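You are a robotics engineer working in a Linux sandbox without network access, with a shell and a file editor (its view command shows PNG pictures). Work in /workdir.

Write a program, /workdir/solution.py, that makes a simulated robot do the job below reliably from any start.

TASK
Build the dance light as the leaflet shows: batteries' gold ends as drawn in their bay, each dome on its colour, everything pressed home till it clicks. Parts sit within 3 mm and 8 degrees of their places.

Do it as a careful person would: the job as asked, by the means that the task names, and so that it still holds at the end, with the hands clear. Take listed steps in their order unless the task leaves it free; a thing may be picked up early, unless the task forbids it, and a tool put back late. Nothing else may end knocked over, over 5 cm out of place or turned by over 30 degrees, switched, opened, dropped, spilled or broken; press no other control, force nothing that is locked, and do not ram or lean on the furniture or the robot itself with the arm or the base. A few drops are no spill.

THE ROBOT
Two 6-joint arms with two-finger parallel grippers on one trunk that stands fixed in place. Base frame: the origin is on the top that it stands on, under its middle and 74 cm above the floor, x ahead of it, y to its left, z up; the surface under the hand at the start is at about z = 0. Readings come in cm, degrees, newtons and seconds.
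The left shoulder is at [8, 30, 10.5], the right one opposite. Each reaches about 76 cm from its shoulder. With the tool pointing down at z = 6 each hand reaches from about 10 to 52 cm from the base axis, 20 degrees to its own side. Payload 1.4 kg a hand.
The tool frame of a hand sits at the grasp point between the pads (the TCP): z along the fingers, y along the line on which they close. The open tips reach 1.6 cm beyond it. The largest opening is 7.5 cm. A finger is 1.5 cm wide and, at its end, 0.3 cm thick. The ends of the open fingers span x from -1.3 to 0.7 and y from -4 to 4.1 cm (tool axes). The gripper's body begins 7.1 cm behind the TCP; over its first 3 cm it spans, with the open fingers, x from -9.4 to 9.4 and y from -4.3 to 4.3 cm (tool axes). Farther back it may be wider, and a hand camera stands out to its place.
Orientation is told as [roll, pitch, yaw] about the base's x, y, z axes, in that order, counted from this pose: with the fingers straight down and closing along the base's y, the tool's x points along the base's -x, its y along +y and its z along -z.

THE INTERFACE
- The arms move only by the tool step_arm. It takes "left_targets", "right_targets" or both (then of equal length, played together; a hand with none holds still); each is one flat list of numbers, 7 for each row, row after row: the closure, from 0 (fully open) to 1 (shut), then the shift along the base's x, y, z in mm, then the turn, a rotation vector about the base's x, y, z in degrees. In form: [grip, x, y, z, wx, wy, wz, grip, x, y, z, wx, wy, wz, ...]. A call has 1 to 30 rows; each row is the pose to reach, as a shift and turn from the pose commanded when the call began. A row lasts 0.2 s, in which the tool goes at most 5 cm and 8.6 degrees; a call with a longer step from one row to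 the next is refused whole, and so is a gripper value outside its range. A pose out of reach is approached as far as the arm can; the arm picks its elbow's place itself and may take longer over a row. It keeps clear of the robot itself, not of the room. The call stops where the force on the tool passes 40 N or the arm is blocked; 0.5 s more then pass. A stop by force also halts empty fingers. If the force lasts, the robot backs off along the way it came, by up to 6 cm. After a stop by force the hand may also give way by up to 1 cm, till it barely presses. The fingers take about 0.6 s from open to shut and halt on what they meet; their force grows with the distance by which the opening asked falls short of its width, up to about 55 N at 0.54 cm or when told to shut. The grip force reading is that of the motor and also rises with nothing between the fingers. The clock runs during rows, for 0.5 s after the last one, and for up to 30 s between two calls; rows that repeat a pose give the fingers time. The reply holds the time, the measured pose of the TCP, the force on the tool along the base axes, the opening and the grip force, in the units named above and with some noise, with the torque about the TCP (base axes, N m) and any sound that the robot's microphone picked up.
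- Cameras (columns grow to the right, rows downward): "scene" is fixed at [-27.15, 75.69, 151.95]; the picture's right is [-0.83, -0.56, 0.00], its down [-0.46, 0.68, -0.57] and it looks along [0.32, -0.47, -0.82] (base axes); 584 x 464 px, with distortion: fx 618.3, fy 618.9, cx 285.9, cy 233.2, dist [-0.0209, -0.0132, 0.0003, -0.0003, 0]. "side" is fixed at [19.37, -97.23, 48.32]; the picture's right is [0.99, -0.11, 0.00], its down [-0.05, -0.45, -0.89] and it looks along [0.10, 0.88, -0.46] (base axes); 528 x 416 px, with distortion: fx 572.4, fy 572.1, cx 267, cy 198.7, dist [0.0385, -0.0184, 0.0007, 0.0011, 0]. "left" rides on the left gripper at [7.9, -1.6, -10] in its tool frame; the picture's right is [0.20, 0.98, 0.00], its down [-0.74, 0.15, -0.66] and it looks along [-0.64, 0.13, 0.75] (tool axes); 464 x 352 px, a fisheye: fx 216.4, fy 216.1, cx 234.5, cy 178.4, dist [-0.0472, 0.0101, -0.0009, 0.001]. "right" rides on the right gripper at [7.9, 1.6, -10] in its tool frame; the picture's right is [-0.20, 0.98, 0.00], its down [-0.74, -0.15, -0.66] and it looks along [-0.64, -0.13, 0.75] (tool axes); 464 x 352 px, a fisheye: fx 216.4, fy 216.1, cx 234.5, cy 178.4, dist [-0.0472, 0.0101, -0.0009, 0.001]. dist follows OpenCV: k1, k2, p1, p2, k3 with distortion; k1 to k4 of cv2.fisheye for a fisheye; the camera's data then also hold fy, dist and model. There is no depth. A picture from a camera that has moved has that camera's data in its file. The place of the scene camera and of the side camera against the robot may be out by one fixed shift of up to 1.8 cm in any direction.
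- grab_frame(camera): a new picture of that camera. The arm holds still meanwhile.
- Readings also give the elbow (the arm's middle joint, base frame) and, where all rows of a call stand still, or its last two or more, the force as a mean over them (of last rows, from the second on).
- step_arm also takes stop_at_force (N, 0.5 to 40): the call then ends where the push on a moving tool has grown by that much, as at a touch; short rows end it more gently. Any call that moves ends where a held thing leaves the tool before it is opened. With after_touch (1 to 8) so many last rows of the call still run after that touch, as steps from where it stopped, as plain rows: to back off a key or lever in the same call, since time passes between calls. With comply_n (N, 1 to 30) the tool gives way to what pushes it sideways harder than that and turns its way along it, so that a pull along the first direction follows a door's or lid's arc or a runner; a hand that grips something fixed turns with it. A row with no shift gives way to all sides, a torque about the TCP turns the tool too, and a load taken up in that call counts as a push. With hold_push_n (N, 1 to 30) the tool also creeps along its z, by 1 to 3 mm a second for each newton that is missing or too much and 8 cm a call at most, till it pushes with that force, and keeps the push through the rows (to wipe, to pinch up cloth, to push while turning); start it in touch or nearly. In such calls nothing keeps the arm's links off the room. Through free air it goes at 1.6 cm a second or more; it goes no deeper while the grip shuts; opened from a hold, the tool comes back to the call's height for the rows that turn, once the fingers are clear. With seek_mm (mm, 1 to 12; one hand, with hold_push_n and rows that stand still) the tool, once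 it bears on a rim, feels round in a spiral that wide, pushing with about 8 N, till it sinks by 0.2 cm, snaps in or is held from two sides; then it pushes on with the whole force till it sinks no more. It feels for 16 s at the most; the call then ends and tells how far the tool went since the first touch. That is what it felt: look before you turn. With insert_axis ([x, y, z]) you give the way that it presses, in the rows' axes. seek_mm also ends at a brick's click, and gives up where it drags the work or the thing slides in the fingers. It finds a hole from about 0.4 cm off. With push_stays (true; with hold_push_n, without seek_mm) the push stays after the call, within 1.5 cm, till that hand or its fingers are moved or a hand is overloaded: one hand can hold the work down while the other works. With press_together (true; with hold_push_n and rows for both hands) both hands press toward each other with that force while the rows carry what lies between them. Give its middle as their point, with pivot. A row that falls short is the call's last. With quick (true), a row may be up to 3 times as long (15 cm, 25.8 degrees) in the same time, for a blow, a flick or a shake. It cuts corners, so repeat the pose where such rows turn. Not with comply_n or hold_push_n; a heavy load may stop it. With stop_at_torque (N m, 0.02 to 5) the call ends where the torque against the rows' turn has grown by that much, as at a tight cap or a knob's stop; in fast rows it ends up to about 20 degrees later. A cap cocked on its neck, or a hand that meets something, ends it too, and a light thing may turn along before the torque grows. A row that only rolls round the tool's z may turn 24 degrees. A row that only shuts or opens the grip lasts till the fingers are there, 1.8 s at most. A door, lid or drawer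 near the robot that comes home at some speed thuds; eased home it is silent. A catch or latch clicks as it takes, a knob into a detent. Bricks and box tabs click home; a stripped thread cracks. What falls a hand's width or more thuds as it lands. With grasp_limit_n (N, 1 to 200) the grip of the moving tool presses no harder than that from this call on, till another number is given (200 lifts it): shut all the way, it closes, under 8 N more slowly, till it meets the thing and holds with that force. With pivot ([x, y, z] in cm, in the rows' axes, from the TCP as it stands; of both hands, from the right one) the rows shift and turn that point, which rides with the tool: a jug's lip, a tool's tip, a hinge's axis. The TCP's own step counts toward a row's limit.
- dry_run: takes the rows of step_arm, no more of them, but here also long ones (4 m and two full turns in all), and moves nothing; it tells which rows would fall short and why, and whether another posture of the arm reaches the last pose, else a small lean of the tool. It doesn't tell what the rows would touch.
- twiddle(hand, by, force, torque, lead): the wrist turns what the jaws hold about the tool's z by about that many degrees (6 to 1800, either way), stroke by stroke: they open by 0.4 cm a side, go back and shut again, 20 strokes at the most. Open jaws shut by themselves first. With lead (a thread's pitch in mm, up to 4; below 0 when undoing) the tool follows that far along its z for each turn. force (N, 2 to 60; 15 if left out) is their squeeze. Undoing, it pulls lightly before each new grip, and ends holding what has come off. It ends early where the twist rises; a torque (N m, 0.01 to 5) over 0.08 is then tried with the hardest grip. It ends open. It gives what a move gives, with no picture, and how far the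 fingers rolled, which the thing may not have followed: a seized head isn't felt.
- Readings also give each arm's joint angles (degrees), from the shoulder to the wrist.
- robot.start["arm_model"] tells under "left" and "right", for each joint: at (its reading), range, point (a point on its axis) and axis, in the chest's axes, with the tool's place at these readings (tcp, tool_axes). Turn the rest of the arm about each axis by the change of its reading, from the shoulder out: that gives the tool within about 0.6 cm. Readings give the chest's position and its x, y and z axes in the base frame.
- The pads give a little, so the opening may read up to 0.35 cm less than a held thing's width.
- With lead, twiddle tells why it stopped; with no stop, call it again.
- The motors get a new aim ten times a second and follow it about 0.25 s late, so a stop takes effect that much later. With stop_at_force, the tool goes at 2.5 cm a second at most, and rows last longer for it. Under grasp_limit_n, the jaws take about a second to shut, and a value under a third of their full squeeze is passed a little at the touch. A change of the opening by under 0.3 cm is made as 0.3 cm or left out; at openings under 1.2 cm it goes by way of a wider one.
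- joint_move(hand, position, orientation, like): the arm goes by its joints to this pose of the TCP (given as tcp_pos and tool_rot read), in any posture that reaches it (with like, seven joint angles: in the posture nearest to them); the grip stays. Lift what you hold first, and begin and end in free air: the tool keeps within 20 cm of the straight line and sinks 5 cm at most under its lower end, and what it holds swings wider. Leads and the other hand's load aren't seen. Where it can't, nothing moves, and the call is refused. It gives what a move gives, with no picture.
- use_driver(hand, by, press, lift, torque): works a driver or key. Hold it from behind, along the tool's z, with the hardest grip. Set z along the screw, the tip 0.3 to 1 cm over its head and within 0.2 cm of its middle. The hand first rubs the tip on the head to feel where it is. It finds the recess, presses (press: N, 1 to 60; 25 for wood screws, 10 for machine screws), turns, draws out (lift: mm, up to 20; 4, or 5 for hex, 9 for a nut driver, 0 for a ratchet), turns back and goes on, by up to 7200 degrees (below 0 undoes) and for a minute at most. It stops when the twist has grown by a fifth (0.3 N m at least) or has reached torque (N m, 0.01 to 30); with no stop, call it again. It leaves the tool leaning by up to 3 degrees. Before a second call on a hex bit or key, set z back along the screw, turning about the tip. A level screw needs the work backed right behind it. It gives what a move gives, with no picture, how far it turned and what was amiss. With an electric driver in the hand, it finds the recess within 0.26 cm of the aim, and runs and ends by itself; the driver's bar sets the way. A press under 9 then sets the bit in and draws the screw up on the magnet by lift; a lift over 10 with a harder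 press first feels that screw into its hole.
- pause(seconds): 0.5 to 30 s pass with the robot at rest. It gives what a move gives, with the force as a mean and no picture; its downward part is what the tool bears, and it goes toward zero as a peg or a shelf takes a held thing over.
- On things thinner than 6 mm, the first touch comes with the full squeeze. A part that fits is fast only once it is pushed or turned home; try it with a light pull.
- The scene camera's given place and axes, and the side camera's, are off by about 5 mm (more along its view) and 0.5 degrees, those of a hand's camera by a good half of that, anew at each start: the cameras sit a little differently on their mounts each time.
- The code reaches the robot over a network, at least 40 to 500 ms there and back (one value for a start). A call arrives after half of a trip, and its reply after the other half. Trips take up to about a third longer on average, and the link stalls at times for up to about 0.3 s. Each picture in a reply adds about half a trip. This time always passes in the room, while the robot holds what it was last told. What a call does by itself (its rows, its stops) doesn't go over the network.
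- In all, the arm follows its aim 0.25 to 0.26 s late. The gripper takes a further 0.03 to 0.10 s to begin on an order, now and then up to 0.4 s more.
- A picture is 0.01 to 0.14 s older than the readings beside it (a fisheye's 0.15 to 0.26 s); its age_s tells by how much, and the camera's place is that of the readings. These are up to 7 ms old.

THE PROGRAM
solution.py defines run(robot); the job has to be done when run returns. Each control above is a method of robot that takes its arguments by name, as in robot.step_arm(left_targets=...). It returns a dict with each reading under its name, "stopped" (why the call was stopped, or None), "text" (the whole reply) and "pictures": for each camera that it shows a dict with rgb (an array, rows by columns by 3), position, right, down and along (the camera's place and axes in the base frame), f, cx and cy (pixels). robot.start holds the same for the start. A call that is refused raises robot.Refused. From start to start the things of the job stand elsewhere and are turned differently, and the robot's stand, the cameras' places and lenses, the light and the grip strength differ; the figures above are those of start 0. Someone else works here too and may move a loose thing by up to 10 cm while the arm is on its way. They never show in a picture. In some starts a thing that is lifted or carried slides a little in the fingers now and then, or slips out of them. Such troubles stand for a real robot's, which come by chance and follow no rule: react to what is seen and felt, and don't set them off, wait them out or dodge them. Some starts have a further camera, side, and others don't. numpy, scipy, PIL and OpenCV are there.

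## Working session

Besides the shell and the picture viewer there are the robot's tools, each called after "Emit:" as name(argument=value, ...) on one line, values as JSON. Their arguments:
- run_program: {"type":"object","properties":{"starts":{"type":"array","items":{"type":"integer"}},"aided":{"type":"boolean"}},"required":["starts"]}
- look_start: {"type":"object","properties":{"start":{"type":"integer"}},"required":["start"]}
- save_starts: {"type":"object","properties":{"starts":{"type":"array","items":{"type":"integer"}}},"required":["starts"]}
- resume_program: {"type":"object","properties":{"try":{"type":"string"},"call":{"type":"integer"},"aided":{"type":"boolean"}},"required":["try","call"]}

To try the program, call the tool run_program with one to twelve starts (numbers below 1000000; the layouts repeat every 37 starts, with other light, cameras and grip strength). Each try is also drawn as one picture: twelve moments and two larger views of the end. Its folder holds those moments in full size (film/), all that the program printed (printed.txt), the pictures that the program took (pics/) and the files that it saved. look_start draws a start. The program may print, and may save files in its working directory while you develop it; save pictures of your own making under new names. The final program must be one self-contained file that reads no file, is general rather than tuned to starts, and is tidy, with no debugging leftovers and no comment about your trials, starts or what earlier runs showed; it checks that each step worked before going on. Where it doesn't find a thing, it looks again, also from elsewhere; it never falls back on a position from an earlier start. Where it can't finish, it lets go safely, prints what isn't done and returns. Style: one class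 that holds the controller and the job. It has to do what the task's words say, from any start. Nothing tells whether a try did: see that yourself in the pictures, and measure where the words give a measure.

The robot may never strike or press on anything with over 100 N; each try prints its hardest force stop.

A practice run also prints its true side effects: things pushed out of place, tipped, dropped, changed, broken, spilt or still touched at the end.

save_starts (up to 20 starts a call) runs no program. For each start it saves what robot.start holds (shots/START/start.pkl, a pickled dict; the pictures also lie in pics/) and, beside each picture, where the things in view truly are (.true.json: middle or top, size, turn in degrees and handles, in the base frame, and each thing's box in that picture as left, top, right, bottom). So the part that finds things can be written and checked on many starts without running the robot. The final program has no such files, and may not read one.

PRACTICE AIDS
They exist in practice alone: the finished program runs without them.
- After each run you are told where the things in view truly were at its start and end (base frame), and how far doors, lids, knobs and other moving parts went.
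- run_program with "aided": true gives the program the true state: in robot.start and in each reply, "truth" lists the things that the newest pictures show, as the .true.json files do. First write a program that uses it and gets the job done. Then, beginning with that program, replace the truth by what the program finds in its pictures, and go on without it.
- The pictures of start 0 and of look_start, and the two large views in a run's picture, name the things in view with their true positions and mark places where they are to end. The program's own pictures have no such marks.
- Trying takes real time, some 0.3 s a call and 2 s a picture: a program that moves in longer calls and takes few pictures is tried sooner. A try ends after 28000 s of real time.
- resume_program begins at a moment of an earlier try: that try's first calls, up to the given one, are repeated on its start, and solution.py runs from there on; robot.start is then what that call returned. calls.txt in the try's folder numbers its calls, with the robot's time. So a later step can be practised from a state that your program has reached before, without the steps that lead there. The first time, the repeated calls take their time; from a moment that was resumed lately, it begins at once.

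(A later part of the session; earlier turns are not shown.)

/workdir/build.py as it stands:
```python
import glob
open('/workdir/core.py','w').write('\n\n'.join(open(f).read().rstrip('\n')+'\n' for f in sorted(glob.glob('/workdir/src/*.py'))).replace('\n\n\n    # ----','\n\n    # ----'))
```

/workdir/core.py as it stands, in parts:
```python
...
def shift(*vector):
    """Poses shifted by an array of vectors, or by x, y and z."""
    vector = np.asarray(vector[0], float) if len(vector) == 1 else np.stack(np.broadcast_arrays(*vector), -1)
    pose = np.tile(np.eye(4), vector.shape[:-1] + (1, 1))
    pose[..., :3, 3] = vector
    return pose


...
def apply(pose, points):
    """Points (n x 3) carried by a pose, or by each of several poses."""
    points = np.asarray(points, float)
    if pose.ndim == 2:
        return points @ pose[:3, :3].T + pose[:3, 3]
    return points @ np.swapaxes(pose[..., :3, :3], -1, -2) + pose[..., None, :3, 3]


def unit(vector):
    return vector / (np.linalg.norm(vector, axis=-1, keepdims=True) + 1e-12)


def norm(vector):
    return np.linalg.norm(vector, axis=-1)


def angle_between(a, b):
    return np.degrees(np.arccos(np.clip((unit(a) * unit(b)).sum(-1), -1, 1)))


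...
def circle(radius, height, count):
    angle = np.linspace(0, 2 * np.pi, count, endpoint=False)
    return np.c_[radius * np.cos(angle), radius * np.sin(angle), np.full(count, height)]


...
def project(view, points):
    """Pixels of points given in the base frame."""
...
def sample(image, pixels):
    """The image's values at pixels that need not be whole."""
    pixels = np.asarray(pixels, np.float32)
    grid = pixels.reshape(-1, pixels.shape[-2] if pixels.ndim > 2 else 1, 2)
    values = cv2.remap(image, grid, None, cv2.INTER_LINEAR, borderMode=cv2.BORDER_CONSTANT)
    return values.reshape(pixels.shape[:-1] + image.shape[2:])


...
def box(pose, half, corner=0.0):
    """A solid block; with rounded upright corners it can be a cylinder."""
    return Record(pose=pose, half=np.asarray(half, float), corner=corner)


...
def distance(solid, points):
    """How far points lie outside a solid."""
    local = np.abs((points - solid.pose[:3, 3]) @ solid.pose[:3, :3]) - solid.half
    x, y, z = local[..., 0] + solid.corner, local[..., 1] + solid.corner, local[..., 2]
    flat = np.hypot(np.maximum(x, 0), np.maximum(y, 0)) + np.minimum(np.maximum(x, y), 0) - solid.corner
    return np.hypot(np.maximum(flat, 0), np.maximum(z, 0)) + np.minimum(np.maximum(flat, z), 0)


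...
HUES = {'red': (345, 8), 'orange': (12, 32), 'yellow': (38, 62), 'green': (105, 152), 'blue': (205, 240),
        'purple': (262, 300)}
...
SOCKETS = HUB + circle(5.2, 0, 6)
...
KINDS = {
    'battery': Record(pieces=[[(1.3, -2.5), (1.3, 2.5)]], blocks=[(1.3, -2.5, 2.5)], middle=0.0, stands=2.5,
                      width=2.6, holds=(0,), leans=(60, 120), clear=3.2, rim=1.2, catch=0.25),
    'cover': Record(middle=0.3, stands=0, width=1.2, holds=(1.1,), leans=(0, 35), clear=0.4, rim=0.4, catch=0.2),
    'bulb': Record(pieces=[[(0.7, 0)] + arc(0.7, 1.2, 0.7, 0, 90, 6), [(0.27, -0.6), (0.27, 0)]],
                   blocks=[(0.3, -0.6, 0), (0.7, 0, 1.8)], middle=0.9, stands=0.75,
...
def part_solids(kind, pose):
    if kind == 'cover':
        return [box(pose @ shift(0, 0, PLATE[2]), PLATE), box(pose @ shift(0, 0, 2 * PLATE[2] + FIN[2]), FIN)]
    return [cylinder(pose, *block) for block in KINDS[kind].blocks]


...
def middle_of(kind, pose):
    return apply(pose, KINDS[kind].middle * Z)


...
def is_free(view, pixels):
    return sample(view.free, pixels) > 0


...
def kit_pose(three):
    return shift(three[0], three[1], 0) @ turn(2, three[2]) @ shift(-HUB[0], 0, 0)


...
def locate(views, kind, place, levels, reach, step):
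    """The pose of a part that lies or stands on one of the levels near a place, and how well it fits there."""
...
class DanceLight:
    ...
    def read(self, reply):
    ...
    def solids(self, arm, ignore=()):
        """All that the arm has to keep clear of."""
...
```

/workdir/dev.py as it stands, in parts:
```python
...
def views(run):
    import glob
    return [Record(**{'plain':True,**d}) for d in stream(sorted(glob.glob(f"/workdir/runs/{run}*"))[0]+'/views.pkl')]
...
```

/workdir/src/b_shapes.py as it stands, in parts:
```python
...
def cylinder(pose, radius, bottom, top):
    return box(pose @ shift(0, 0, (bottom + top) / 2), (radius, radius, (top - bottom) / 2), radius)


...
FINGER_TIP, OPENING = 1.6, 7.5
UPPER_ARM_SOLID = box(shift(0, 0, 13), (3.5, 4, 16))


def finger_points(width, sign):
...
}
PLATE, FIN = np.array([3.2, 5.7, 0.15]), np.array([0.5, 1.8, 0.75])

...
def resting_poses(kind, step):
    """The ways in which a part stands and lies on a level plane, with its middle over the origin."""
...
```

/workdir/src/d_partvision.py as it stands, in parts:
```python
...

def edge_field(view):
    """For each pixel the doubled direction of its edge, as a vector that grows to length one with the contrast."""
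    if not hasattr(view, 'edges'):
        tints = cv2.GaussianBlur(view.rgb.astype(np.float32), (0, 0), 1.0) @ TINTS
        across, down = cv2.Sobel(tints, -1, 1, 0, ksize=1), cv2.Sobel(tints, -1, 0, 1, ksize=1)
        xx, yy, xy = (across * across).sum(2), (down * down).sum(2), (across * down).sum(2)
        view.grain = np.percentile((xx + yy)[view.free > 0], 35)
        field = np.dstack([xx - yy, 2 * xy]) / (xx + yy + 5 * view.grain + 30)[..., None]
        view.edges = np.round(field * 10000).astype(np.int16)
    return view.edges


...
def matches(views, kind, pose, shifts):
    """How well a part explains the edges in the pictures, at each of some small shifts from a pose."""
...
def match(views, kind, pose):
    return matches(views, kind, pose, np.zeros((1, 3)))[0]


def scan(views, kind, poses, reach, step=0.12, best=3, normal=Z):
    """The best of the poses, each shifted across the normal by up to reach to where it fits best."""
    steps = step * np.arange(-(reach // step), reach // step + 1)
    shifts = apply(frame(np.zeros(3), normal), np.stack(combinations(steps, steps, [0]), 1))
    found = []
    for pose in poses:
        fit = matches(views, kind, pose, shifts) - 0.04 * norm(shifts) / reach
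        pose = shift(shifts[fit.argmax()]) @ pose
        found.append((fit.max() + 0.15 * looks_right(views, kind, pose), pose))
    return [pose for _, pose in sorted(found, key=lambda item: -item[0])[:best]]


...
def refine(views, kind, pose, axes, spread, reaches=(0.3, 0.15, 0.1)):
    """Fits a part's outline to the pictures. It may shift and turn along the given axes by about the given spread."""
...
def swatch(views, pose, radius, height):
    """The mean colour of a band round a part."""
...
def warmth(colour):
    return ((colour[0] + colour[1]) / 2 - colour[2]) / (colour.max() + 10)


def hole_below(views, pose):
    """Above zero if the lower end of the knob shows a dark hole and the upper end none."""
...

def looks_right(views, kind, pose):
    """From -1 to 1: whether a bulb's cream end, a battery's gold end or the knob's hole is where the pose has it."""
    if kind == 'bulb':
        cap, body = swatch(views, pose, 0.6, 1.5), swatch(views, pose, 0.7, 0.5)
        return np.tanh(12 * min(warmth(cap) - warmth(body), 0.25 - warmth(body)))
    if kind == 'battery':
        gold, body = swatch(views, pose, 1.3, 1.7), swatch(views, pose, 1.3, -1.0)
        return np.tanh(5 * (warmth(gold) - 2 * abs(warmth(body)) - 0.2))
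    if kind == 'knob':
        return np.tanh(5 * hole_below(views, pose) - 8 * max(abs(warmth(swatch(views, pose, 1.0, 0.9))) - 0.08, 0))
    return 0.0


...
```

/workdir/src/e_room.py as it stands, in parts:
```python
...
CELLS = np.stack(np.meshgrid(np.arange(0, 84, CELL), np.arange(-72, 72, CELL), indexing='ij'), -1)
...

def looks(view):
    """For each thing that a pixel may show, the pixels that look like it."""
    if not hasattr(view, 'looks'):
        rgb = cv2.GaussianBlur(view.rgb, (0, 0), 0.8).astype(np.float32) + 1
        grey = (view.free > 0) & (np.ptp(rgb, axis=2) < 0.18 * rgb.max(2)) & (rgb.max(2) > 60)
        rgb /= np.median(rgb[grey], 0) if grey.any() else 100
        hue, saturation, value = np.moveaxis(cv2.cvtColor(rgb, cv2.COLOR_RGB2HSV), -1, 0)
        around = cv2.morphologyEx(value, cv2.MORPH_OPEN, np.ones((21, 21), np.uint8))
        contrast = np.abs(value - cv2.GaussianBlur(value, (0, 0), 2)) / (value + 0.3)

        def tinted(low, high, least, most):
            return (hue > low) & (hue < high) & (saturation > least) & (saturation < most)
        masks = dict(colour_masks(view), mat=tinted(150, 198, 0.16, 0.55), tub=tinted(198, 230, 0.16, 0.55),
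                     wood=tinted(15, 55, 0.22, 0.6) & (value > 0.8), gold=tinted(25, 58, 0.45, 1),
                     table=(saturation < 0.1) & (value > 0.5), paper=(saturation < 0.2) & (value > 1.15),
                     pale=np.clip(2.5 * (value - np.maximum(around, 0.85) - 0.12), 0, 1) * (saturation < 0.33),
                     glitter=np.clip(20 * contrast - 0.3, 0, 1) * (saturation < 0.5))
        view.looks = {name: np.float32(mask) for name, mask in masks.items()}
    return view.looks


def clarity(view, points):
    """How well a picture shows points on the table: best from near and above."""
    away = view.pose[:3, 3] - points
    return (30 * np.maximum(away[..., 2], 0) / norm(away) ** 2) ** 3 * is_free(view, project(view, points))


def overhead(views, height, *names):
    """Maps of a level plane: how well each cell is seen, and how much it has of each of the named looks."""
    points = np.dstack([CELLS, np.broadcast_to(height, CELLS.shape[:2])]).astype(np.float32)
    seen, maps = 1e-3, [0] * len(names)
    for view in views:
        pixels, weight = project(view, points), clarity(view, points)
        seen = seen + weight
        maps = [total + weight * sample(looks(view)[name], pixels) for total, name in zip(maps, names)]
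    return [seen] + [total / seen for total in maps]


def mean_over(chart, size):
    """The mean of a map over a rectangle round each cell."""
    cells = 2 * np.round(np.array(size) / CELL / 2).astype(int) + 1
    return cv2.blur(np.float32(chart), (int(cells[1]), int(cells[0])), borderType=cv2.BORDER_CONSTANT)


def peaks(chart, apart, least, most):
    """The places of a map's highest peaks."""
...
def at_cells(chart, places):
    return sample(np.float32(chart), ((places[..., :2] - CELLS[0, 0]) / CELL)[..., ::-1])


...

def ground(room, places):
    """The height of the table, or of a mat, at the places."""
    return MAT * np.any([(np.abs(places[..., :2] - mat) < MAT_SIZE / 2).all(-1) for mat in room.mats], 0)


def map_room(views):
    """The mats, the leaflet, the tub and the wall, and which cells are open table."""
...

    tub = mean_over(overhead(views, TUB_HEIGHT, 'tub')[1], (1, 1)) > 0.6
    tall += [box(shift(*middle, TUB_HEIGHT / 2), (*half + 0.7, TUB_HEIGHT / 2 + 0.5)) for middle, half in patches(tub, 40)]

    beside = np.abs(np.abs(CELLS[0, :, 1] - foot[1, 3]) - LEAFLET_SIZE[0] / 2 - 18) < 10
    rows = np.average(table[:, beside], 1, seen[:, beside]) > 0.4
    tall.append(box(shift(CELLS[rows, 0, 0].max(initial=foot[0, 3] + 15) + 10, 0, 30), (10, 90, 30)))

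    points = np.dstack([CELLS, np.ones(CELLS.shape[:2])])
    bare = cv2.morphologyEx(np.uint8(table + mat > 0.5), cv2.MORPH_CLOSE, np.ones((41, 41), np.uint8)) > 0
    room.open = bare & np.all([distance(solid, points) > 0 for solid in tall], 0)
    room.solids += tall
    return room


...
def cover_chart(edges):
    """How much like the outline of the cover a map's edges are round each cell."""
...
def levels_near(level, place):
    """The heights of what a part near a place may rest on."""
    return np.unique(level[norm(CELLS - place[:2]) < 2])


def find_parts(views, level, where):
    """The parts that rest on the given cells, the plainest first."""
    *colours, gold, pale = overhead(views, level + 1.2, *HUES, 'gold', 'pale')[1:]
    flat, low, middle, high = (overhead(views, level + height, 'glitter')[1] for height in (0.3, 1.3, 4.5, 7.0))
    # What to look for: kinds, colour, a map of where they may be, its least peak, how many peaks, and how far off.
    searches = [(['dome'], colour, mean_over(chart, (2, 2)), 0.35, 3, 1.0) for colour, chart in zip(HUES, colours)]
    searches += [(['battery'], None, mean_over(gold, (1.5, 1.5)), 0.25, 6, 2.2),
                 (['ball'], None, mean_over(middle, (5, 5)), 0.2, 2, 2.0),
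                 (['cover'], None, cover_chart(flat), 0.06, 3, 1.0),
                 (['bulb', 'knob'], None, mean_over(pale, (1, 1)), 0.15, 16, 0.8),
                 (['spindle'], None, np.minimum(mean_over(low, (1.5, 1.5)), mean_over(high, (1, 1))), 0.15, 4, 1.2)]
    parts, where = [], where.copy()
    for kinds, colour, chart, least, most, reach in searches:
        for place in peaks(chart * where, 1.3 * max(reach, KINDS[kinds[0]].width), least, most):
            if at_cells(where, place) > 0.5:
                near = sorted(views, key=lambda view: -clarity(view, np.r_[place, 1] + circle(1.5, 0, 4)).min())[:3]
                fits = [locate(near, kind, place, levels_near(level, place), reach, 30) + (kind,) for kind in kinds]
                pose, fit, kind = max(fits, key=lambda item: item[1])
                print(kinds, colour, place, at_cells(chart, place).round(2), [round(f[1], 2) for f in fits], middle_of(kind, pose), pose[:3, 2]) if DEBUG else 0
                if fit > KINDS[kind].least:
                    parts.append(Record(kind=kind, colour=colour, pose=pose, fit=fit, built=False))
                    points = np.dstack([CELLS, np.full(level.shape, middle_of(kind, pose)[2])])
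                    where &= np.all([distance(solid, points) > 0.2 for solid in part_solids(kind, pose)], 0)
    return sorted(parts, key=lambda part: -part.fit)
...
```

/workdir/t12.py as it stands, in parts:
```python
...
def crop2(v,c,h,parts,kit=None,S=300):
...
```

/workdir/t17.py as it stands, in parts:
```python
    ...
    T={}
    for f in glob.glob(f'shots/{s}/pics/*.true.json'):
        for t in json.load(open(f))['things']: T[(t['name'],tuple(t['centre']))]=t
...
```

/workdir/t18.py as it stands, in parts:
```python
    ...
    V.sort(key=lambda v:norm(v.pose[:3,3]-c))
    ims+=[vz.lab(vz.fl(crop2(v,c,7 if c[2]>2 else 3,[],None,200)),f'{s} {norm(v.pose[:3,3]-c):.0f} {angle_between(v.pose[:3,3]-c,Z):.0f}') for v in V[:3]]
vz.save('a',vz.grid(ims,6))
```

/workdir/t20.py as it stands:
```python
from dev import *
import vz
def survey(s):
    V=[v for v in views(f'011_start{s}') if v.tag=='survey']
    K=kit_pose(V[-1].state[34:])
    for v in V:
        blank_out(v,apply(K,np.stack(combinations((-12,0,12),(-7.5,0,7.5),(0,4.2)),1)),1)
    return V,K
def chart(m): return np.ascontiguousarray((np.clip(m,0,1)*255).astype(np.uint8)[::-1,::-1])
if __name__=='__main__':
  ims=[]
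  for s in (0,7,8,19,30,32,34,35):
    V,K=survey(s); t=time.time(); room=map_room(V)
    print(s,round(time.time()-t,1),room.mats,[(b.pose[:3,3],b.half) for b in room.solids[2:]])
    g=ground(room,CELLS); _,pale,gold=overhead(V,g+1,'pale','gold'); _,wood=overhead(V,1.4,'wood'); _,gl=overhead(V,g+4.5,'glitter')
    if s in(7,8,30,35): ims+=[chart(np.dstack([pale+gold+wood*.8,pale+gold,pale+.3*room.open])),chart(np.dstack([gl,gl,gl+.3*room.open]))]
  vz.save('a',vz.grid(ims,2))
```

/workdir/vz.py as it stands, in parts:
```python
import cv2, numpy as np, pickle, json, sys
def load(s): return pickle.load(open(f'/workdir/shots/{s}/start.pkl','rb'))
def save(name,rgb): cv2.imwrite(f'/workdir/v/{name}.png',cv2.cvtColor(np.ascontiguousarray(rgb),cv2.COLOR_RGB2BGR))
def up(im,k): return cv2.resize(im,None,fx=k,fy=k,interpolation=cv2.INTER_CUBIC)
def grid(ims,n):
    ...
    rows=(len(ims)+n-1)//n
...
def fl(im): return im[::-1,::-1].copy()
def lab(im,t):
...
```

```bash
cd /workdir && python3 - <<'E'
p='src/e_room.py'; s=open(p).read()
old=s[s.index("def overhead("):s.index("def mean_over")]
new='''def overhead(views, height, *names, backdrop=None):
    """Maps of a level plane: how well each cell is seen, and how much it has of each of the named looks.

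    With a backdrop, only what is seen against its cells counts.
    """
    points = np.dstack([CELLS, np.broadcast_to(height, CELLS.shape[:2])]).astype(np.float32)
    seen, maps = 1e-3, [0] * len(names)
    for view in views:
        pixels, eye = project(view, points), view.pose[:3, 3]
        weight = clarity(view, points, pixels)
        if backdrop is not None:
            weight *= at_cells(backdrop, points + (points - eye) * points[..., 2:] / (eye[2] - points[..., 2:]))
        seen = seen + weight
        maps = [total + weight * sample(looks(view)[name], pixels) for total, name in zip(maps, names)]
    return [seen] + [total / seen for total in maps]


'''
s=s.replace(old,new)
s=s.replace('''def clarity(view, points):''','''def clarity(view, points, pixels=None):''').replace("** 3 * is_free(view, project(view, points))","** 3 * is_free(view, project(view, points) if pixels is None else pixels)")
s=s.replace("""    points = np.dstack([CELLS, np.ones(CELLS.shape[:2])])
    bare = cv2""","""    bare = cv2""").replace("""    room.open = bare & np.all([distance(solid, points) > 0 for solid in tall], 0)
    room.solids += tall
""","""    room.open = bare & (room_round(tall, 0.1) > 0.3) & (CELLS[..., 0] > 7)
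    room.solids += tall
""")
s=s.replace('''def ground(room''','''def room_round(solids, height):
    """How far each cell of a level plane is from the solids."""
    points = np.dstack([CELLS, np.broadcast_to(height, CELLS.shape[:2])])
    return np.min([distance(solid, points) for solid in solids], 0)


def ground(room''')
old=s[s.index("def find_parts("):]
new='''def find_parts(views, room, where):
    """The parts that rest on the given cells, the plainest first."""
    level = ground(room, CELLS)
    *colours, gold, pale, wood, mat, table, edges = overhead(
        views, level + 1.2, *HUES, 'gold', 'pale', 'wood', 'mat', 'table', 'glitter', backdrop=room.open)[1:]
    flat = overhead(views, level + 0.3, 'glitter', backdrop=room.open)[1]
    glitter = mean_over(overhead(views, level + 4.2, 'glitter')[1], (5, 5)) * (room_round(room.solids[2:], 3.75) > 3)
    odd = 0.5 * edges + 0.5 * np.where(level > 0, 1 - mat, 1 - table) - wood
    # What to look for: kinds, colour, a map of where they may be, its least peak, how many peaks, and how far off.
    searches = [(['dome'], colour, mean_over(chart, (2, 2)), 0.35, 3, 1.0) for colour, chart in zip(HUES, colours)]
    searches += [(['battery'], None, mean_over(gold, (1.5, 1.5)), 0.25, 6, 2.2),
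                 (['ball'], None, glitter, 0.3, 3, 2.0),
                 (['cover'], None, cover_chart(flat), 0.06, 6, 1.0),
                 (['bulb', 'knob'], None, mean_over(pale, (1, 1)), 0.2, 14, 0.8),
                 (['spindle'], None, mean_over(odd, (1.5, 1.5)), 0.3, 6, 1.2)]
    parts, space = [], np.where(where & room.open, 9.0, 0.0)
    for kinds, colour, chart, least, most, reach in searches:
        chart = chart * (space > (1.0 if kinds == ['spindle'] else 0.3))
        for place in peaks(chart, 1.3 * max(reach, KINDS[kinds[0]].width), least, most):
            if at_cells(space, place) > 0.3:
                near = sorted(views, key=lambda view: -clarity(view, np.r_[place, 1] + circle(1.5, 0, 4)).min())[:3]
                fits = [locate(near, kind, place, levels_near(level, place), reach, 30) + (kind,) for kind in kinds]
                pose, fit, kind = max(fits, key=lambda item: item[1])
                DEBUG.append((kinds, colour, place, at_cells(chart, place).round(2), [round(float(f[1]), 2) for f in fits], middle_of(kind, pose), pose[:3, 2]))
                if fit > KINDS[kind].least:
                    parts.append(Record(kind=kind, colour=colour, pose=pose, fit=fit, built=False))
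                    space = np.minimum(space, room_round(part_solids(kind, pose), middle_of(kind, pose)[2]))
    return sorted(parts, key=lambda part: -part.fit)
DEBUG = []
'''
s=s.replace(old,new); open(p,'w').write(s)
E
cat > t22.py <<'E'
from t20 import *
import sys
for n,k in KINDS.items(): k.least={'ball':.4,'spindle':.4}.get(n,.55)
for s in sys.argv[1:]:
    V,K=survey(s); room=map_room(V); t=time.time(); core.DEBUG.clear()
    P=find_parts(V,room,room_round([box(K,(12,7.5,5))],1)>0); print('START',s,round(time.time()-t),len(P))
    last=None
    for kinds,col,pl,ch,f,m,ax in core.DEBUG:
        if kinds!=last: print('\n  ' if last else '  ',kinds[0],end=': '); last=kinds
        print((col or '')[:1],*f,*([np.round(m,1),f'c{ch:.2f}',f'z{ax[2]:.1f}'] if kinds[0] in('ball','spindle') or (len(f)>1 and f[1]>f[0]>.4) else []),end=' | ')
    print()
E
python3 build.py && (python3 t22.py 0 7 8 19 > /tmp/a.txt & python3 t22.py 30 32 34 35 > /tmp/b.txt; wait; cat /tmp/a.txt /tmp/b.txt | sed 's/  */ /g')
```

```text
START 0 16 16
 dome: r 0.88 | o 0.84 | y 0.86 | y 0.45 | y 0.34 | g 0.49 | b 0.85 | p 0.85 | 
 battery: 0.66 | 0.63 | 0.34 | 0.34 | 
 ball: 0.48 [ 44.7 -29.1 5.3] c0.69 z1.0 | 0.01 [48.7 5.5 3.8] c0.58 z-0.5 | 
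 cover: 0.84 | -0.06 | 0.09 | -0.07 | 0.06 | 0.01 | 
 bulb: 0.65 0.46 | 0.68 0.6 | 0.85 0.58 | 0.65 0.94 [ 35.9 -44.1 1.7] c0.93 z1.0 | 0.66 0.45 | 0.9 0.62 | 0.68 0.55 | -0.02 0.25 | -0.02 0.18 | 0.25 0.21 | 0.04 0.38 | 0.04 0.16 | -0.0 0.24 | 0.05 0.34 | 
 spindle: 0.32 [51.1 61.9 0.7] c0.78 z-0.1 | 0.33 [53.3 61.5 0.6] c0.75 z-0.1 | 0.22 [71.8 59.5 3.7] c0.73 z1.0 | 0.39 [ 38.2 -34.1 4.7] c0.73 z1.0 | 0.33 [ 9.4 -30.7 0.8] c0.73 z-0.1 | 0.2 [ 50.6 -30. 1.5] c0.73 z-0.1 | 
START 7 17 21
 dome: r 0.91 | o 0.88 | y 0.89 | y 0.42 | y 0.44 | g 0.83 | b 0.86 | p 0.83 | 
 battery: 0.67 | 0.67 | 0.38 | 0.61 | 
 ball: 0.33 [49.6 -1. 3.8] c0.75 z-0.5 | 0.51 [49.2 -0.6 3.7] c0.74 z-0.5 | 
 cover: 0.23 | 0.92 | 0.03 | 0.17 | 0.16 | 0.15 | 
 bulb: 0.95 0.68 | 0.7 1.05 [ 33.2 -25.5 1.7] c0.98 z1.0 | 0.95 0.59 | 0.89 0.66 | 0.86 0.7 | 0.69 0.48 | 0.61 0.54 | 0.3 0.43 | 0.05 0.19 | 0.07 0.25 | 0.03 0.3 | 0.11 0.33 | 0.23 0.2 | -0.02 0.33 | 
 spindle: 0.62 [ 38.2 -24. 4.6] c0.75 z1.0 | 0.57 [40.8 46.6 0.6] c0.74 z-0.1 | 0.58 [52.5 46.2 0.6] c0.74 z-0.1 | 
START 8 21 19
 dome: r 0.84 | o 0.89 | y 0.89 | y 0.37 | y 0.47 | g 0.8 | b 0.85 | p 0.81 | 
 battery: 0.77 | 0.68 | 0.32 | 0.64 | 
 ball: 0.47 [ 44.8 -18.3 5.3] c0.72 z1.0 | 0.05 [53.3 13.3 3.8] c0.62 z-0.5 | 
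 cover: 0.73 | -0.06 | 0.0 | 0.19 | 0.1 | 0.04 | 
 bulb: 0.73 1.03 [ 37.8 -28.9 1.5] c0.99 z1.0 | 0.83 0.69 | 0.82 0.71 | 0.75 0.65 | 0.73 0.74 [34.4 27.6 1.7] c0.93 z1.0 | 0.5 0.49 | 0.81 0.53 | 0.24 0.23 | 0.11 0.32 | 0.05 0.32 | 0.01 0.35 | 0.16 0.24 | 0.27 0.45 | 0.1 0.29 | 
 spindle: 0.72 [ 38.1 -23.4 4.5] c0.73 z1.0 | 0.54 [47.6 68.9 0.7] c0.72 z-0.1 | 0.25 [ 50.6 -20.1 0.8] c0.71 z-0.1 | 0.37 [53.1 69.1 0.8] c0.70 z-0.1 | 0.26 [ 8.9 27.5 0.7] c0.67 z-0.0 | 0.31 [41.6 68.9 0.7] c0.67 z-0.1 | 
START 19 17 17
 dome: r 0.85 | o 0.88 | y 0.91 | y 0.47 | g 0.78 | b 0.84 | p 0.75 | 
 battery: 0.72 | 0.61 | 0.59 | 0.36 | 
 ball: 0.24 [47.8 -4.8 4.5] c0.71 z1.0 | 0.37 [ 40.5 -32.2 4.5] c0.62 z-0.5 | 0.18 [48.4 -7.4 3.8] c0.55 z-0.5 | 
 cover: 0.79 | 0.17 | 0.11 | 0.05 | 0.19 | -0.03 | 
 bulb: 0.61 0.99 [ 46.1 -19.1 1.7] c0.93 z1.0 | 0.81 0.57 | 0.75 0.57 | 0.82 0.59 | 0.74 0.57 | 0.79 0.62 | 0.23 0.41 | -0.07 0.23 | 0.45 0.52 [45.5 32.9 1.1] c0.72 z-0.0 | 0.15 0.31 | -0.0 0.34 | 0.04 0.25 | 0.02 0.25 | 0.13 0.3 | 
 spindle: 0.21 [ 38.8 -31.7 1.5] c0.85 z-0.1 | 0.16 [ 41.7 -31.9 4.6] c0.80 z1.0 | 0.13 [ 41.2 -31.8 1.6] c0.80 z-0.1 | 0.64 [ 33.2 -23.9 4.7] c0.79 z1.0 | 0.34 [ 8.8 30.1 0.7] c0.79 z-0.1 | 0.16 [ 37.3 -31.5 1.5] c0.77 z-0.1 | 
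START 30 16 17
 dome: r 0.89 | o 0.84 | y 0.84 | y 0.41 | y 0.44 | g 0.78 | b 0.84 | p 0.8 | 
 battery: 0.75 | 0.75 | 0.35 | 0.32 | 
 ball: 0.39 [52.3 -8.2 3.7] c0.63 z-0.5 | 0.09 [53.8 2.9 3.7] c0.59 z-0.5 | 0.08 [53.6 4.6 3.9] c0.59 z-0.5 | 
 cover: 0.01 | 0.96 | -0.0 | 0.02 | 0.01 | 0.14 | 
 bulb: 0.59 0.82 [ 28.8 -26.7 0.9] c0.99 z1.0 | 0.86 0.65 | 0.97 0.64 | 0.82 0.56 | 0.67 0.57 | 0.81 0.49 | 0.83 0.67 | 0.13 0.4 | 0.02 0.31 | 0.01 0.24 | -0.02 0.41 | 0.04 0.21 | 0.1 0.38 | -0.05 0.33 | 
 spindle: 0.36 [ 9.3 30.2 0.8] c0.76 z-0.1 | 0.55 [ 38. -14.1 4.6] c0.70 z1.0 | 0.33 [ 50.7 -10.3 0.7] c0.69 z-0.1 | 0.27 [ 50.8 -10.1 0.9] c0.69 z-0.1 | 0.27 [ 8.9 -31.5 0.6] c0.66 z-0.1 | 0.27 [ 9.2 -30.8 0.8] c0.66 z-0.1 | 
START 32 19 19
 dome: r 0.89 | o 0.9 | y 0.9 | y 0.43 | y 0.34 | g 0.78 | b 0.85 | p 0.89 | 
 battery: 0.55 | 0.69 | 0.44 | 0.32 | 
 ball: 0.49 [ 44.6 -19. 5.3] c0.73 z1.0 | 
 cover: 0.79 | 0.1 | 0.05 | 0.12 | 0.1 | 0.11 | 
 bulb: 0.57 0.91 [ 39.9 -28.3 1.6] c0.97 z1.0 | 0.78 0.62 | 0.83 0.6 | 0.83 0.77 | 0.77 0.52 | 0.87 0.69 | 0.89 0.61 | 0.11 0.21 | 0.09 0.32 | -0.0 0.24 | 0.02 0.2 | -0.02 0.24 | 0.41 0.74 [45.4 24. 1.7] c0.49 z1.0 | 0.07 0.26 | 
 spindle: 0.26 [33.4 67.6 0.6] c0.77 z-0.1 | 0.3 [ 50.5 -19.2 0.7] c0.76 z-0.1 | 0.24 [ 50.1 -20.8 1.6] c0.75 z-0.1 | 0.24 [27.5 25.1 1.6] c0.73 z-0.1 | 0.56 [ 38.2 -24.2 4.5] c0.71 z1.0 | 0.45 [52.2 69. 0.9] c0.70 z-0.1 | 
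START 34 20 16
 dome: r 0.9 | o 0.87 | y 0.92 | y 0.41 | y 0.44 | g 0.85 | b 0.86 | p 0.86 | 
 battery: 0.61 | 0.61 | 0.51 | 0.53 | 
 ball: 0.49 [44.2 -5.6 4.4] c0.68 z-0.5 | 0.05 [53.5 20.5 3.8] c0.58 z-0.5 | 
 cover: 0.9 | 0.1 | -0.01 | -0.02 | -0.04 | 0.05 | 
 bulb: 0.47 0.75 [ 52. -16.4 1. ] c0.99 z0.0 | 0.76 0.66 | 0.69 0.57 | 0.1 0.25 | 1.0 0.52 | 0.42 0.52 [38.1 41. 1.7] c0.94 z1.0 | 0.96 0.64 | 0.11 0.17 | 0.74 0.58 | 0.07 0.35 | 0.08 0.2 | 0.1 0.1 | 0.14 0.31 | -0.0 0.34 | 
 spindle: 0.08 [38.3 41.2 4.5] c0.83 z1.0 | 0.23 [70.6 35.5 0.8] c0.80 z-0.1 | 0.27 [50.2 -8.6 1.5] c0.80 z-0.1 | 0.34 [ 9.4 28.6 0.8] c0.74 z-0.1 | 0.13 [50.2 -4.6 1.6] c0.73 z-0.1 | 0.28 [71.4 35.6 0.8] c0.69 z-0.1 | 
START 35 17 19
 dome: r 0.89 | o 0.9 | y 0.92 | y 0.47 | y 0.46 | g 0.74 | b 0.82 | p 0.89 | 
 battery: 0.69 | 0.72 | 0.57 | 0.35 | 
 ball: 0.3 [ 65.8 -29.9 3.7] c0.65 z-0.5 | 0.47 [ 64.6 -29.7 3.8] c0.60 z-0.5 | 0.06 [53.9 16.1 3.7] c0.60 z-0.5 | 
 cover: 0.94 | 0.08 | 0.08 | 0.15 | 0.1 | 0.14 | 
 bulb: 0.64 0.83 [ 30.7 -27. 0.9] c0.99 z1.0 | 0.77 0.54 | 0.7 0.65 | 0.79 0.54 | 0.75 0.46 | 0.82 0.55 | 0.71 0.63 | 0.1 0.27 | 0.22 0.41 | 0.08 0.2 | 0.43 0.61 [45.1 34. 1.7] c0.41 z0.0 | 0.09 0.29 | 0.16 0.28 | 0.2 0.44 | 
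 spindle: 0.32 [ 38.1 -14.2 4.7] c0.69 z1.0 | 0.32 [ 9.2 28.7 0.7] c0.64 z-0.1 | 0.29 [69.4 30.1 0.7] c0.63 z-0.0 | 0.28 [ 72.6 -24.6 0.7] c0.61 z-0.1 | 0.25 [ 6.1 39.6 0.7] c0.60 z-0.1 | 0.32 [ 9.2 28.8 0.7] c0.60 z-0.1 | 
```

```bash
cd /workdir && cat > t23.py <<'E'
from dev import *
for run in ('019','011_start30'):
    V=[v for v in views(run) if v.arm=='right']; K=kit_pose(V[-1].state[34:]); out=[]
    for v in V:
        P=apply(K,SOCKETS[2]+circle(1.5,0,12)); u=project(v,P); ok=is_free(v,u)
        if ok.sum()>6: out.append((int(v.rgb[v.field>0].mean()),int(np.median(sample(v.rgb,u)[ok][:,0]))))
    print(sorted(out))
E
python3 t23.py
```

```text
[(80, 184), (82, 206), (84, 182), (85, 186), (86, 122), (87, 205), (89, 193), (91, 217), (93, 202), (93, 217)]Traceback (most recent call last):
  File "/workdir/t23.py", line 6, in <module>
    if ok.sum()>6: out.append((int(v.rgb[v.field>0].mean()),int(np.median(sample(v.rgb,u)[ok][:,0]))))
                                         ^^^^^^^
AttributeError: 'types.SimpleNamespace' object has no attribute 'field'. Did you mean: 'held'?
```

```bash
cd /workdir && python3 - <<'E'
p='src/e_room.py'; s=open(p).read()
looks=s[s.index("def looks(view)"):s.index("def clarity")]
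s=s.replace(looks,'')
s=s.replace("""    room.open = bare & (room_round(tall, 0.1) > 0.3) & (CELLS[..., 0] > 7)""","""    room.open = bare & (room_round(tall + ROBOT_FEET, 0.1) > 0.3) & (CELLS[..., 0] > 5)""")
old=s[s.index("    odd = 0.5 * edges"):]
new='''    odd = mean_over(0.5 * edges + 0.5 * np.where(level > 0, 1 - mat, 1 - table) - wood, (1.5, 1.5))
    odd *= (mean_over(room.open, (6, 6)) > 0.99) * (1 - 3 * np.abs(mean_over(level, (3, 3)) - level))
    # What to look for: kinds, colour, a map of where they may be, its least peak, how many peaks, and how far off.
    searches = [(['dome'], colour, mean_over(chart, (2, 2)), 0.35, 3, 1.0) for colour, chart in zip(HUES, colours)]
    searches += [(['battery'], None, mean_over(gold, (1.5, 1.5)), 0.25, 6, 2.2),
                 (['ball'], None, glitter, 0.3, 3, 2.4),
                 (['cover'], None, cover_chart(flat), 0.06, 5, 1.0),
                 (['bulb', 'knob'], None, mean_over(pale, (1, 1)), 0.3, 14, 0.8),
                 (['spindle'], None, odd, 0.3, 6, 1.2)]
    parts, space = [], np.where(where & room.open, 9.0, 0.0)
    for kinds, colour, chart, least, most, reach in searches:
        margin = 0.3 if 'bulb' in kinds else 0.9
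        for place in peaks(chart * (space > margin), 1.3 * max(reach, KINDS[kinds[0]].width), least, most):
            if at_cells(space, place) > margin:
                near = sorted(views, key=lambda view: -clarity(view, np.r_[place, 1] + circle(1.5, 0, 4)).min())[:3]
                guesses = [Record(kind=kind, colour=colour, built=False) for kind in kinds]
                for part in guesses:
                    part.pose, part.fit = locate(near, part, place, levels_near(level, place), reach, 30)
                part = max(guesses, key=lambda part: part.fit)
                DEBUG.append((kinds, colour, place, at_cells(chart, place).round(2), [round(float(f.fit), 2) for f in guesses], middle_of(part.kind, part.pose), part.pose[:3, 2]))
                if part.fit > KINDS[part.kind].least:
                    parts.append(part)
                    space = np.minimum(space, room_round(part_solids(part.kind, part.pose), middle_of(part.kind, part.pose)[2]))
    return sorted(parts, key=lambda part: -part.fit)
DEBUG = []
'''
s=s.replace(old,new); open(p,'w').write(s)

p='src/b_shapes.py'; s=open(p).read()
s=s.replace("UPPER_ARM_SOLID = box(shift(0, 0, 13), (3.5, 4, 16))\n","UPPER_ARM_SOLID = box(shift(0, 0, 13), (3.5, 4, 16))\nROBOT_FEET = [cylinder(shift(6, 30, 0), 5, 0, 14), cylinder(shift(6, -30, 0), 5, 0, 14), cylinder(shift(-1, 0, 0), 7, 0, 40)]\n")
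s=s.replace("PLATE, FIN =","""# How each kind looks at some heights along its axis; None stands for the part's own colour.
COATS = {'battery': [('gold', 1.3), ('gold', 1.9), ('dark', -0.3), ('dark', -1.6)], 'cover': [('table', 0.3)],
         'bulb': [('white', 0.35), ('white', 0.9), ('white', 1.4)], 'dome': [(None, 0.8), (None, 1.7), (None, 2.6)],
         'knob': [('white', 0.6), ('white', 1.3)], 'spindle': [], 'ball': []}
PLATE, FIN =""",1)
open(p,'w').write(s)

p='src/d_partvision.py'; s=open(p).read()
looks=looks.replace("""        rgb /= np.median(rgb[grey], 0) if grey.any() else 100
""","""        cast = np.median(rgb[grey], 0) if grey.any() else np.full(3, 100)
        rgb /= cast * np.clip(1, *np.array([0.9, 1.4]) * rgb[view.free > 0].mean() / cast.mean())
""").replace("""                     pale=np""","""                     dark=(saturation < 0.35) & (value < 0.9), white=(saturation < 0.3) & (value > 1.1),
                     pale=np""")
s=s.replace("def edge_field(view)",looks+"def edge_field(view)")
s=s.replace("def scan(views, kind, poses,","def scan(views, part, poses,").replace("fit = matches(views, kind, pose, shifts) - 0.04","fit = matches(views, part.kind, pose, shifts) - 0.04").replace("fit.max() + 0.15 * looks_right(views, kind, pose)","fit.max() + looks_right(views, part, pose)")
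old=s[s.index("def looks_right("):]
new='''def looks_right(views, part, pose):
    """A mark, about zero if all is well, for how the part's colours and its two ends suit the pose."""
    wrong, count = 0, 1e-3
    for view in views:
        across = KINDS[part.kind].width * unit(np.cross(pose[:3, 2], view.pose[:3, 3] - pose[:3, 3]))
        for look, height in COATS[part.kind]:
            pixels = project(view, apply(pose, height * Z) + np.outer([-0.25, 0, 0.25], across))
            free = is_free(view, pixels)
            wrong, count = wrong + free @ (1 - sample(looks(view)[look or part.colour], pixels)), count + free.sum()
    mark = -0.6 * wrong / count
    if part.kind == 'bulb':
        mark += 0.15 * np.tanh(12 * (warmth(swatch(views, pose, 0.6, 1.5)) - warmth(swatch(views, pose, 0.7, 0.5))))
    if part.kind == 'knob':
        mark += 0.15 * np.tanh(5 * hole_below(views, pose) - 10 * max(abs(warmth(swatch(views, pose, 1.0, 0.9))) - 0.06, 0))
    return mark


def merit_of(views, part, pose):
    return match(views, part.kind, pose) + looks_right(views, part, pose)


def locate(views, part, place, levels, reach, step):
    """The pose of a part that lies or stands on one of the levels near a place, and how well it fits there."""
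    kind = part.kind
    poses = (shift(*place[:2], levels)[:, None] @ resting_poses(kind, step)).reshape(-1, 4, 4)
    poses = [refine(views, kind, pose, shift(middle_of(kind, pose)), [0.2, 0.2, 0.1, 0.5, 0.5, 10], (0.2, 0.15, 0.1))
             for pose in scan(views, part, poses, reach, max(0.12, reach / 12))]
    pose = max(poses, key=lambda pose: merit_of(views, part, pose))
    return pose, merit_of(views, part, pose)
'''
s=s.replace(old,new); open(p,'w').write(s)
E
sed -i "s/k.least={'ball':.4,'spindle':.4}.get(n,.55)/k.least={'ball':.35,'spindle':.3,'battery':.35}.get(n,.45)/; s/print((col or '')\[:1\],\*f,/print((col or '')[:1],*f,/" t22.py
sed -i "s/    for kinds,col,pl,ch,f,m,ax in core.DEBUG:/    for kinds,col,pl,ch,f,m,ax in core.DEBUG:\n        if max(f)<.2: continue/" t22.py
python3 build.py && (python3 t22.py 0 7 8 19 > /tmp/a.txt & python3 t22.py 30 32 34 35 > /tmp/b.txt; wait; cat /tmp/a.txt /tmp/b.txt | sed 's/  */ /g; s/ | /|/g')
```

```text
START 0 18 17
 dome: r 0.87|o 0.84|y 0.86|y 0.28|b 0.85|p 0.83|
 battery: 0.48|0.42|
 ball: 0.48 [ 44.7 -29.1 5.3] c0.69 z1.0|
 cover: 0.64|
 bulb: 0.63 0.45|0.66 0.5|0.85 0.54|0.65 0.87 [ 35.9 -44.1 1.7] c0.93 z1.0|0.62 0.42|0.9 0.49|0.67 0.49|0.01 0.27|
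 spindle: 0.39 [ 38.2 -34.1 4.7] c0.73 z1.0|0.25 [ 17.4 -30.6 0.7] c0.72 z-0.1|0.26 [ 17.3 -30.6 0.6] c0.66 z-0.1|0.2 [ 16. -34.3 0.8] c0.56 z-0.1|
START 7 16 19
 dome: r 0.91|o 0.85|y 0.89|y 0.25|y 0.28|g 0.81|b 0.84|p 0.76|
 battery: 0.47|0.42|
 ball: 0.33 [49.6 -1. 3.8] c0.75 z-0.5|0.51 [49.2 -0.6 3.7] c0.74 z-0.5|
 cover: 0.63|
 bulb: 0.95 0.68|0.7 1.05 [ 33.2 -25.5 1.7] c0.98 z1.0|0.95 0.59|0.88 0.65|0.85 0.63|0.66 0.25|0.61 0.53|0.09 0.25|-0.01 0.2|0.23 0.18|
 spindle: 0.62 [ 38.2 -24. 4.6] c0.75 z1.0|0.43 [39.5 23.7 4.5] c0.39 z1.0|
START 8 24 18
 dome: r 0.84|o 0.84|y 0.89|y 0.22|g 0.67|b 0.85|p 0.71|
 battery: 0.52|0.47|
 ball: 0.47 [ 44.8 -18.3 5.3] c0.72 z1.0|
 cover: 0.52|
 bulb: 0.73 1.03 [ 37.8 -28.9 1.5] c0.99 z1.0|0.83 0.63|0.81 0.69|0.75 0.62|0.7 0.68|0.3 0.22|0.77 0.36|0.03 0.32|0.07 0.29|
 spindle: 0.72 [ 38.1 -23.4 4.5] c0.73 z1.0|0.23 [43.7 41.2 1.4] c0.55 z-0.1|0.73 [ 38.1 -23.4 4.5] c0.40 z1.0|
START 19 24 16
 dome: r 0.85|o 0.88|y 0.91|y 0.21|g 0.6|b 0.84|p 0.48|
 battery: 0.48|0.24|
 ball: 0.26 [47.9 -5.1 4.5] c0.71 z1.0|0.37 [ 40.5 -32.2 4.5] c0.62 z-0.5|
 cover: 0.39|
 bulb: 0.61 0.97 [ 46.1 -19.1 1.7] c0.93 z1.0|0.81 0.54|0.75 0.57|0.8 0.41|0.71 0.5|0.73 0.51|0.32 0.4|-0.0 0.25|
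 spindle: 0.29 [22.4 36. 1.5] c0.87 z-0.1|0.35 [17.5 23.9 0.8] c0.84 z-0.1|0.29 [21.4 35.9 1.7] c0.80 z-0.0|0.64 [ 33.2 -23.9 4.7] c0.79 z1.0|0.29 [18. 21.3 1.6] c0.79 z-0.1|0.24 [22.8 34. 1.5] c0.63 z-0.1|
START 30 17 18
 dome: r 0.89|o 0.78|y 0.84|y 0.26|g 0.61|b 0.83|p 0.68|
 battery: 0.6|0.49|
 ball: 0.39 [52.3 -8.2 3.7] c0.63 z-0.5|
 cover: 0.66|
 bulb: 0.59 0.82 [ 28.8 -26.7 0.9] c0.99 z1.0|0.86 0.58|0.96 0.61|0.82 0.56|0.67 0.5|0.79 0.34|0.83 0.66|0.0 0.2|0.21 0.12|
 spindle: 0.55 [ 38. -14.1 4.6] c0.70 z1.0|0.22 [49.1 32.7 1.7] c0.52 z-0.1|0.22 [ 53.2 -12.6 3.9] c0.48 z1.0|
START 32 18 18
 dome: r 0.89|o 0.9|y 0.9|y 0.24|g 0.7|b 0.85|p 0.77|
 battery: 0.38|0.48|
 ball: 0.49 [ 44.6 -19. 5.3] c0.73 z1.0|
 cover: 0.49|
 bulb: 0.57 0.88 [ 39.9 -28.3 1.6] c0.97 z1.0|0.78 0.61|0.82 0.55|0.83 0.75|0.77 0.45|0.87 0.69|0.88 0.46|0.09 0.25|0.06 0.31|
 spindle: 0.56 [ 38.2 -24.2 4.5] c0.71 z1.0|0.2 [ 49.7 -17.4 0.7] c0.62 z-0.1|0.3 [25. 20.8 1.6] c0.56 z-0.1|0.3 [ 49.4 -20.6 1.6] c0.51 z-0.1|0.21 [25.5 28.7 1.6] c0.49 z-0.1|0.27 [ 8.5 41.4 0.8] c0.46 z-0.1|
START 34 22 18
 dome: r 0.9|o 0.77|y 0.92|y 0.28|y 0.24|g 0.79|b 0.81|p 0.69|
 battery: 0.39|0.37|
 ball: 0.49 [44.2 -5.6 4.4] c0.68 z-0.5|
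 cover: 0.65|
 bulb: 0.47 0.7 [ 52.1 -16.4 0.9] c0.99 z1.0|0.75 0.64|0.59 0.49|0.07 0.24|1.0 0.51|0.39 0.46|0.96 0.63|0.73 0.56|
 spindle: 0.47 [ 38.1 -14.2 4.6] c0.69 z1.0|0.21 [ 9. -37.9 0.6] c0.52 z-0.1|
START 35 22 18
 dome: r 0.89|o 0.9|y 0.92|y 0.25|y 0.2|g 0.58|b 0.8|p 0.84|
 battery: 0.51|0.52|
 ball: 0.4 [ 65.1 -29.9 3.7] c0.65 z-0.5|
 cover: 0.54|
 bulb: 0.64 0.83 [ 30.7 -27. 0.9] c0.99 z1.0|0.76 0.44|0.66 0.55|0.79 0.5|0.72 0.44|0.81 0.39|0.7 0.57|0.1 0.26|
 spindle: 0.32 [ 38.1 -14.2 4.7] c0.69 z1.0|
```

```bash
cd /workdir && cat > t24.py <<'E'
from t20 import *
from t12 import crop2
ims=[]
for s,name,near in ((0,'green',None),(19,'purple',None),(19,'battery',(19,23)),(34,'battery',None),(19,'cover',None),(8,'bulb',(43,44)),(19,'bulb',(39,36)),(34,'bulb',(38,41))):
    V,K=survey(s); T=[t for f in __import__('glob').glob(f'shots/{s}/pics/*.true.json') for t in json.load(open(f))['things'] if name in t['name']]
    c=np.array(min(T,key=lambda t:norm(np.subtract(t['centre'][:2],near or (0,0))))['centre'],float)
    V=sorted(V,key=lambda v:-clarity(v,c+circle(1.5,0,4)).min())[:3]
    ims+=[vz.lab(vz.fl(crop2(v,c,7 if name=='cover' else 4,[],None,200)),f'{s} {norm(v.pose[:3,3]-c):.0f} {angle_between(v.pose[:3,3]-c,Z):.0f}') for v in V]
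    if name!='bulb':
        v=V[0]; print(name,[cv2.cvtColor(sample(v.rgb,project(v,c+d)[None]).astype(np.float32)[None]/255,cv2.COLOR_RGB2HSV)[0,0] for d in (-X,Y*.7,X*.5)],v.rgb.mean().round())
vz.save('a',vz.grid(ims,6))
E
python3 t24.py
```

```text
green [array([134.37,   0.48,   0.58], dtype=float32), array([132.63,   0.63,   0.35], dtype=float32), array([135.43,   0.63,   0.44], dtype=float32)] 82.0
purple [array([271.85,   0.44,   0.72], dtype=float32), array([268.6 ,   0.46,   0.73], dtype=float32), array([266.09,   0.59,   0.61], dtype=float32)] 77.0
battery [array([13.33,  0.1 ,  0.37], dtype=float32), array([240.  ,   0.02,   0.18], dtype=float32), array([0.  , 0.06, 0.27], dtype=float32)] 83.0
battery [array([240.  ,   0.03,   0.36], dtype=float32), array([13.33,  0.17,  0.21], dtype=float32), array([49.91,  0.48,  0.87], dtype=float32)] 72.0
cover [array([20.  ,  0.03,  0.34], dtype=float32), array([24.  ,  0.12,  0.16], dtype=float32), array([330.  ,   0.02,   0.33], dtype=float32)] 98.0
```

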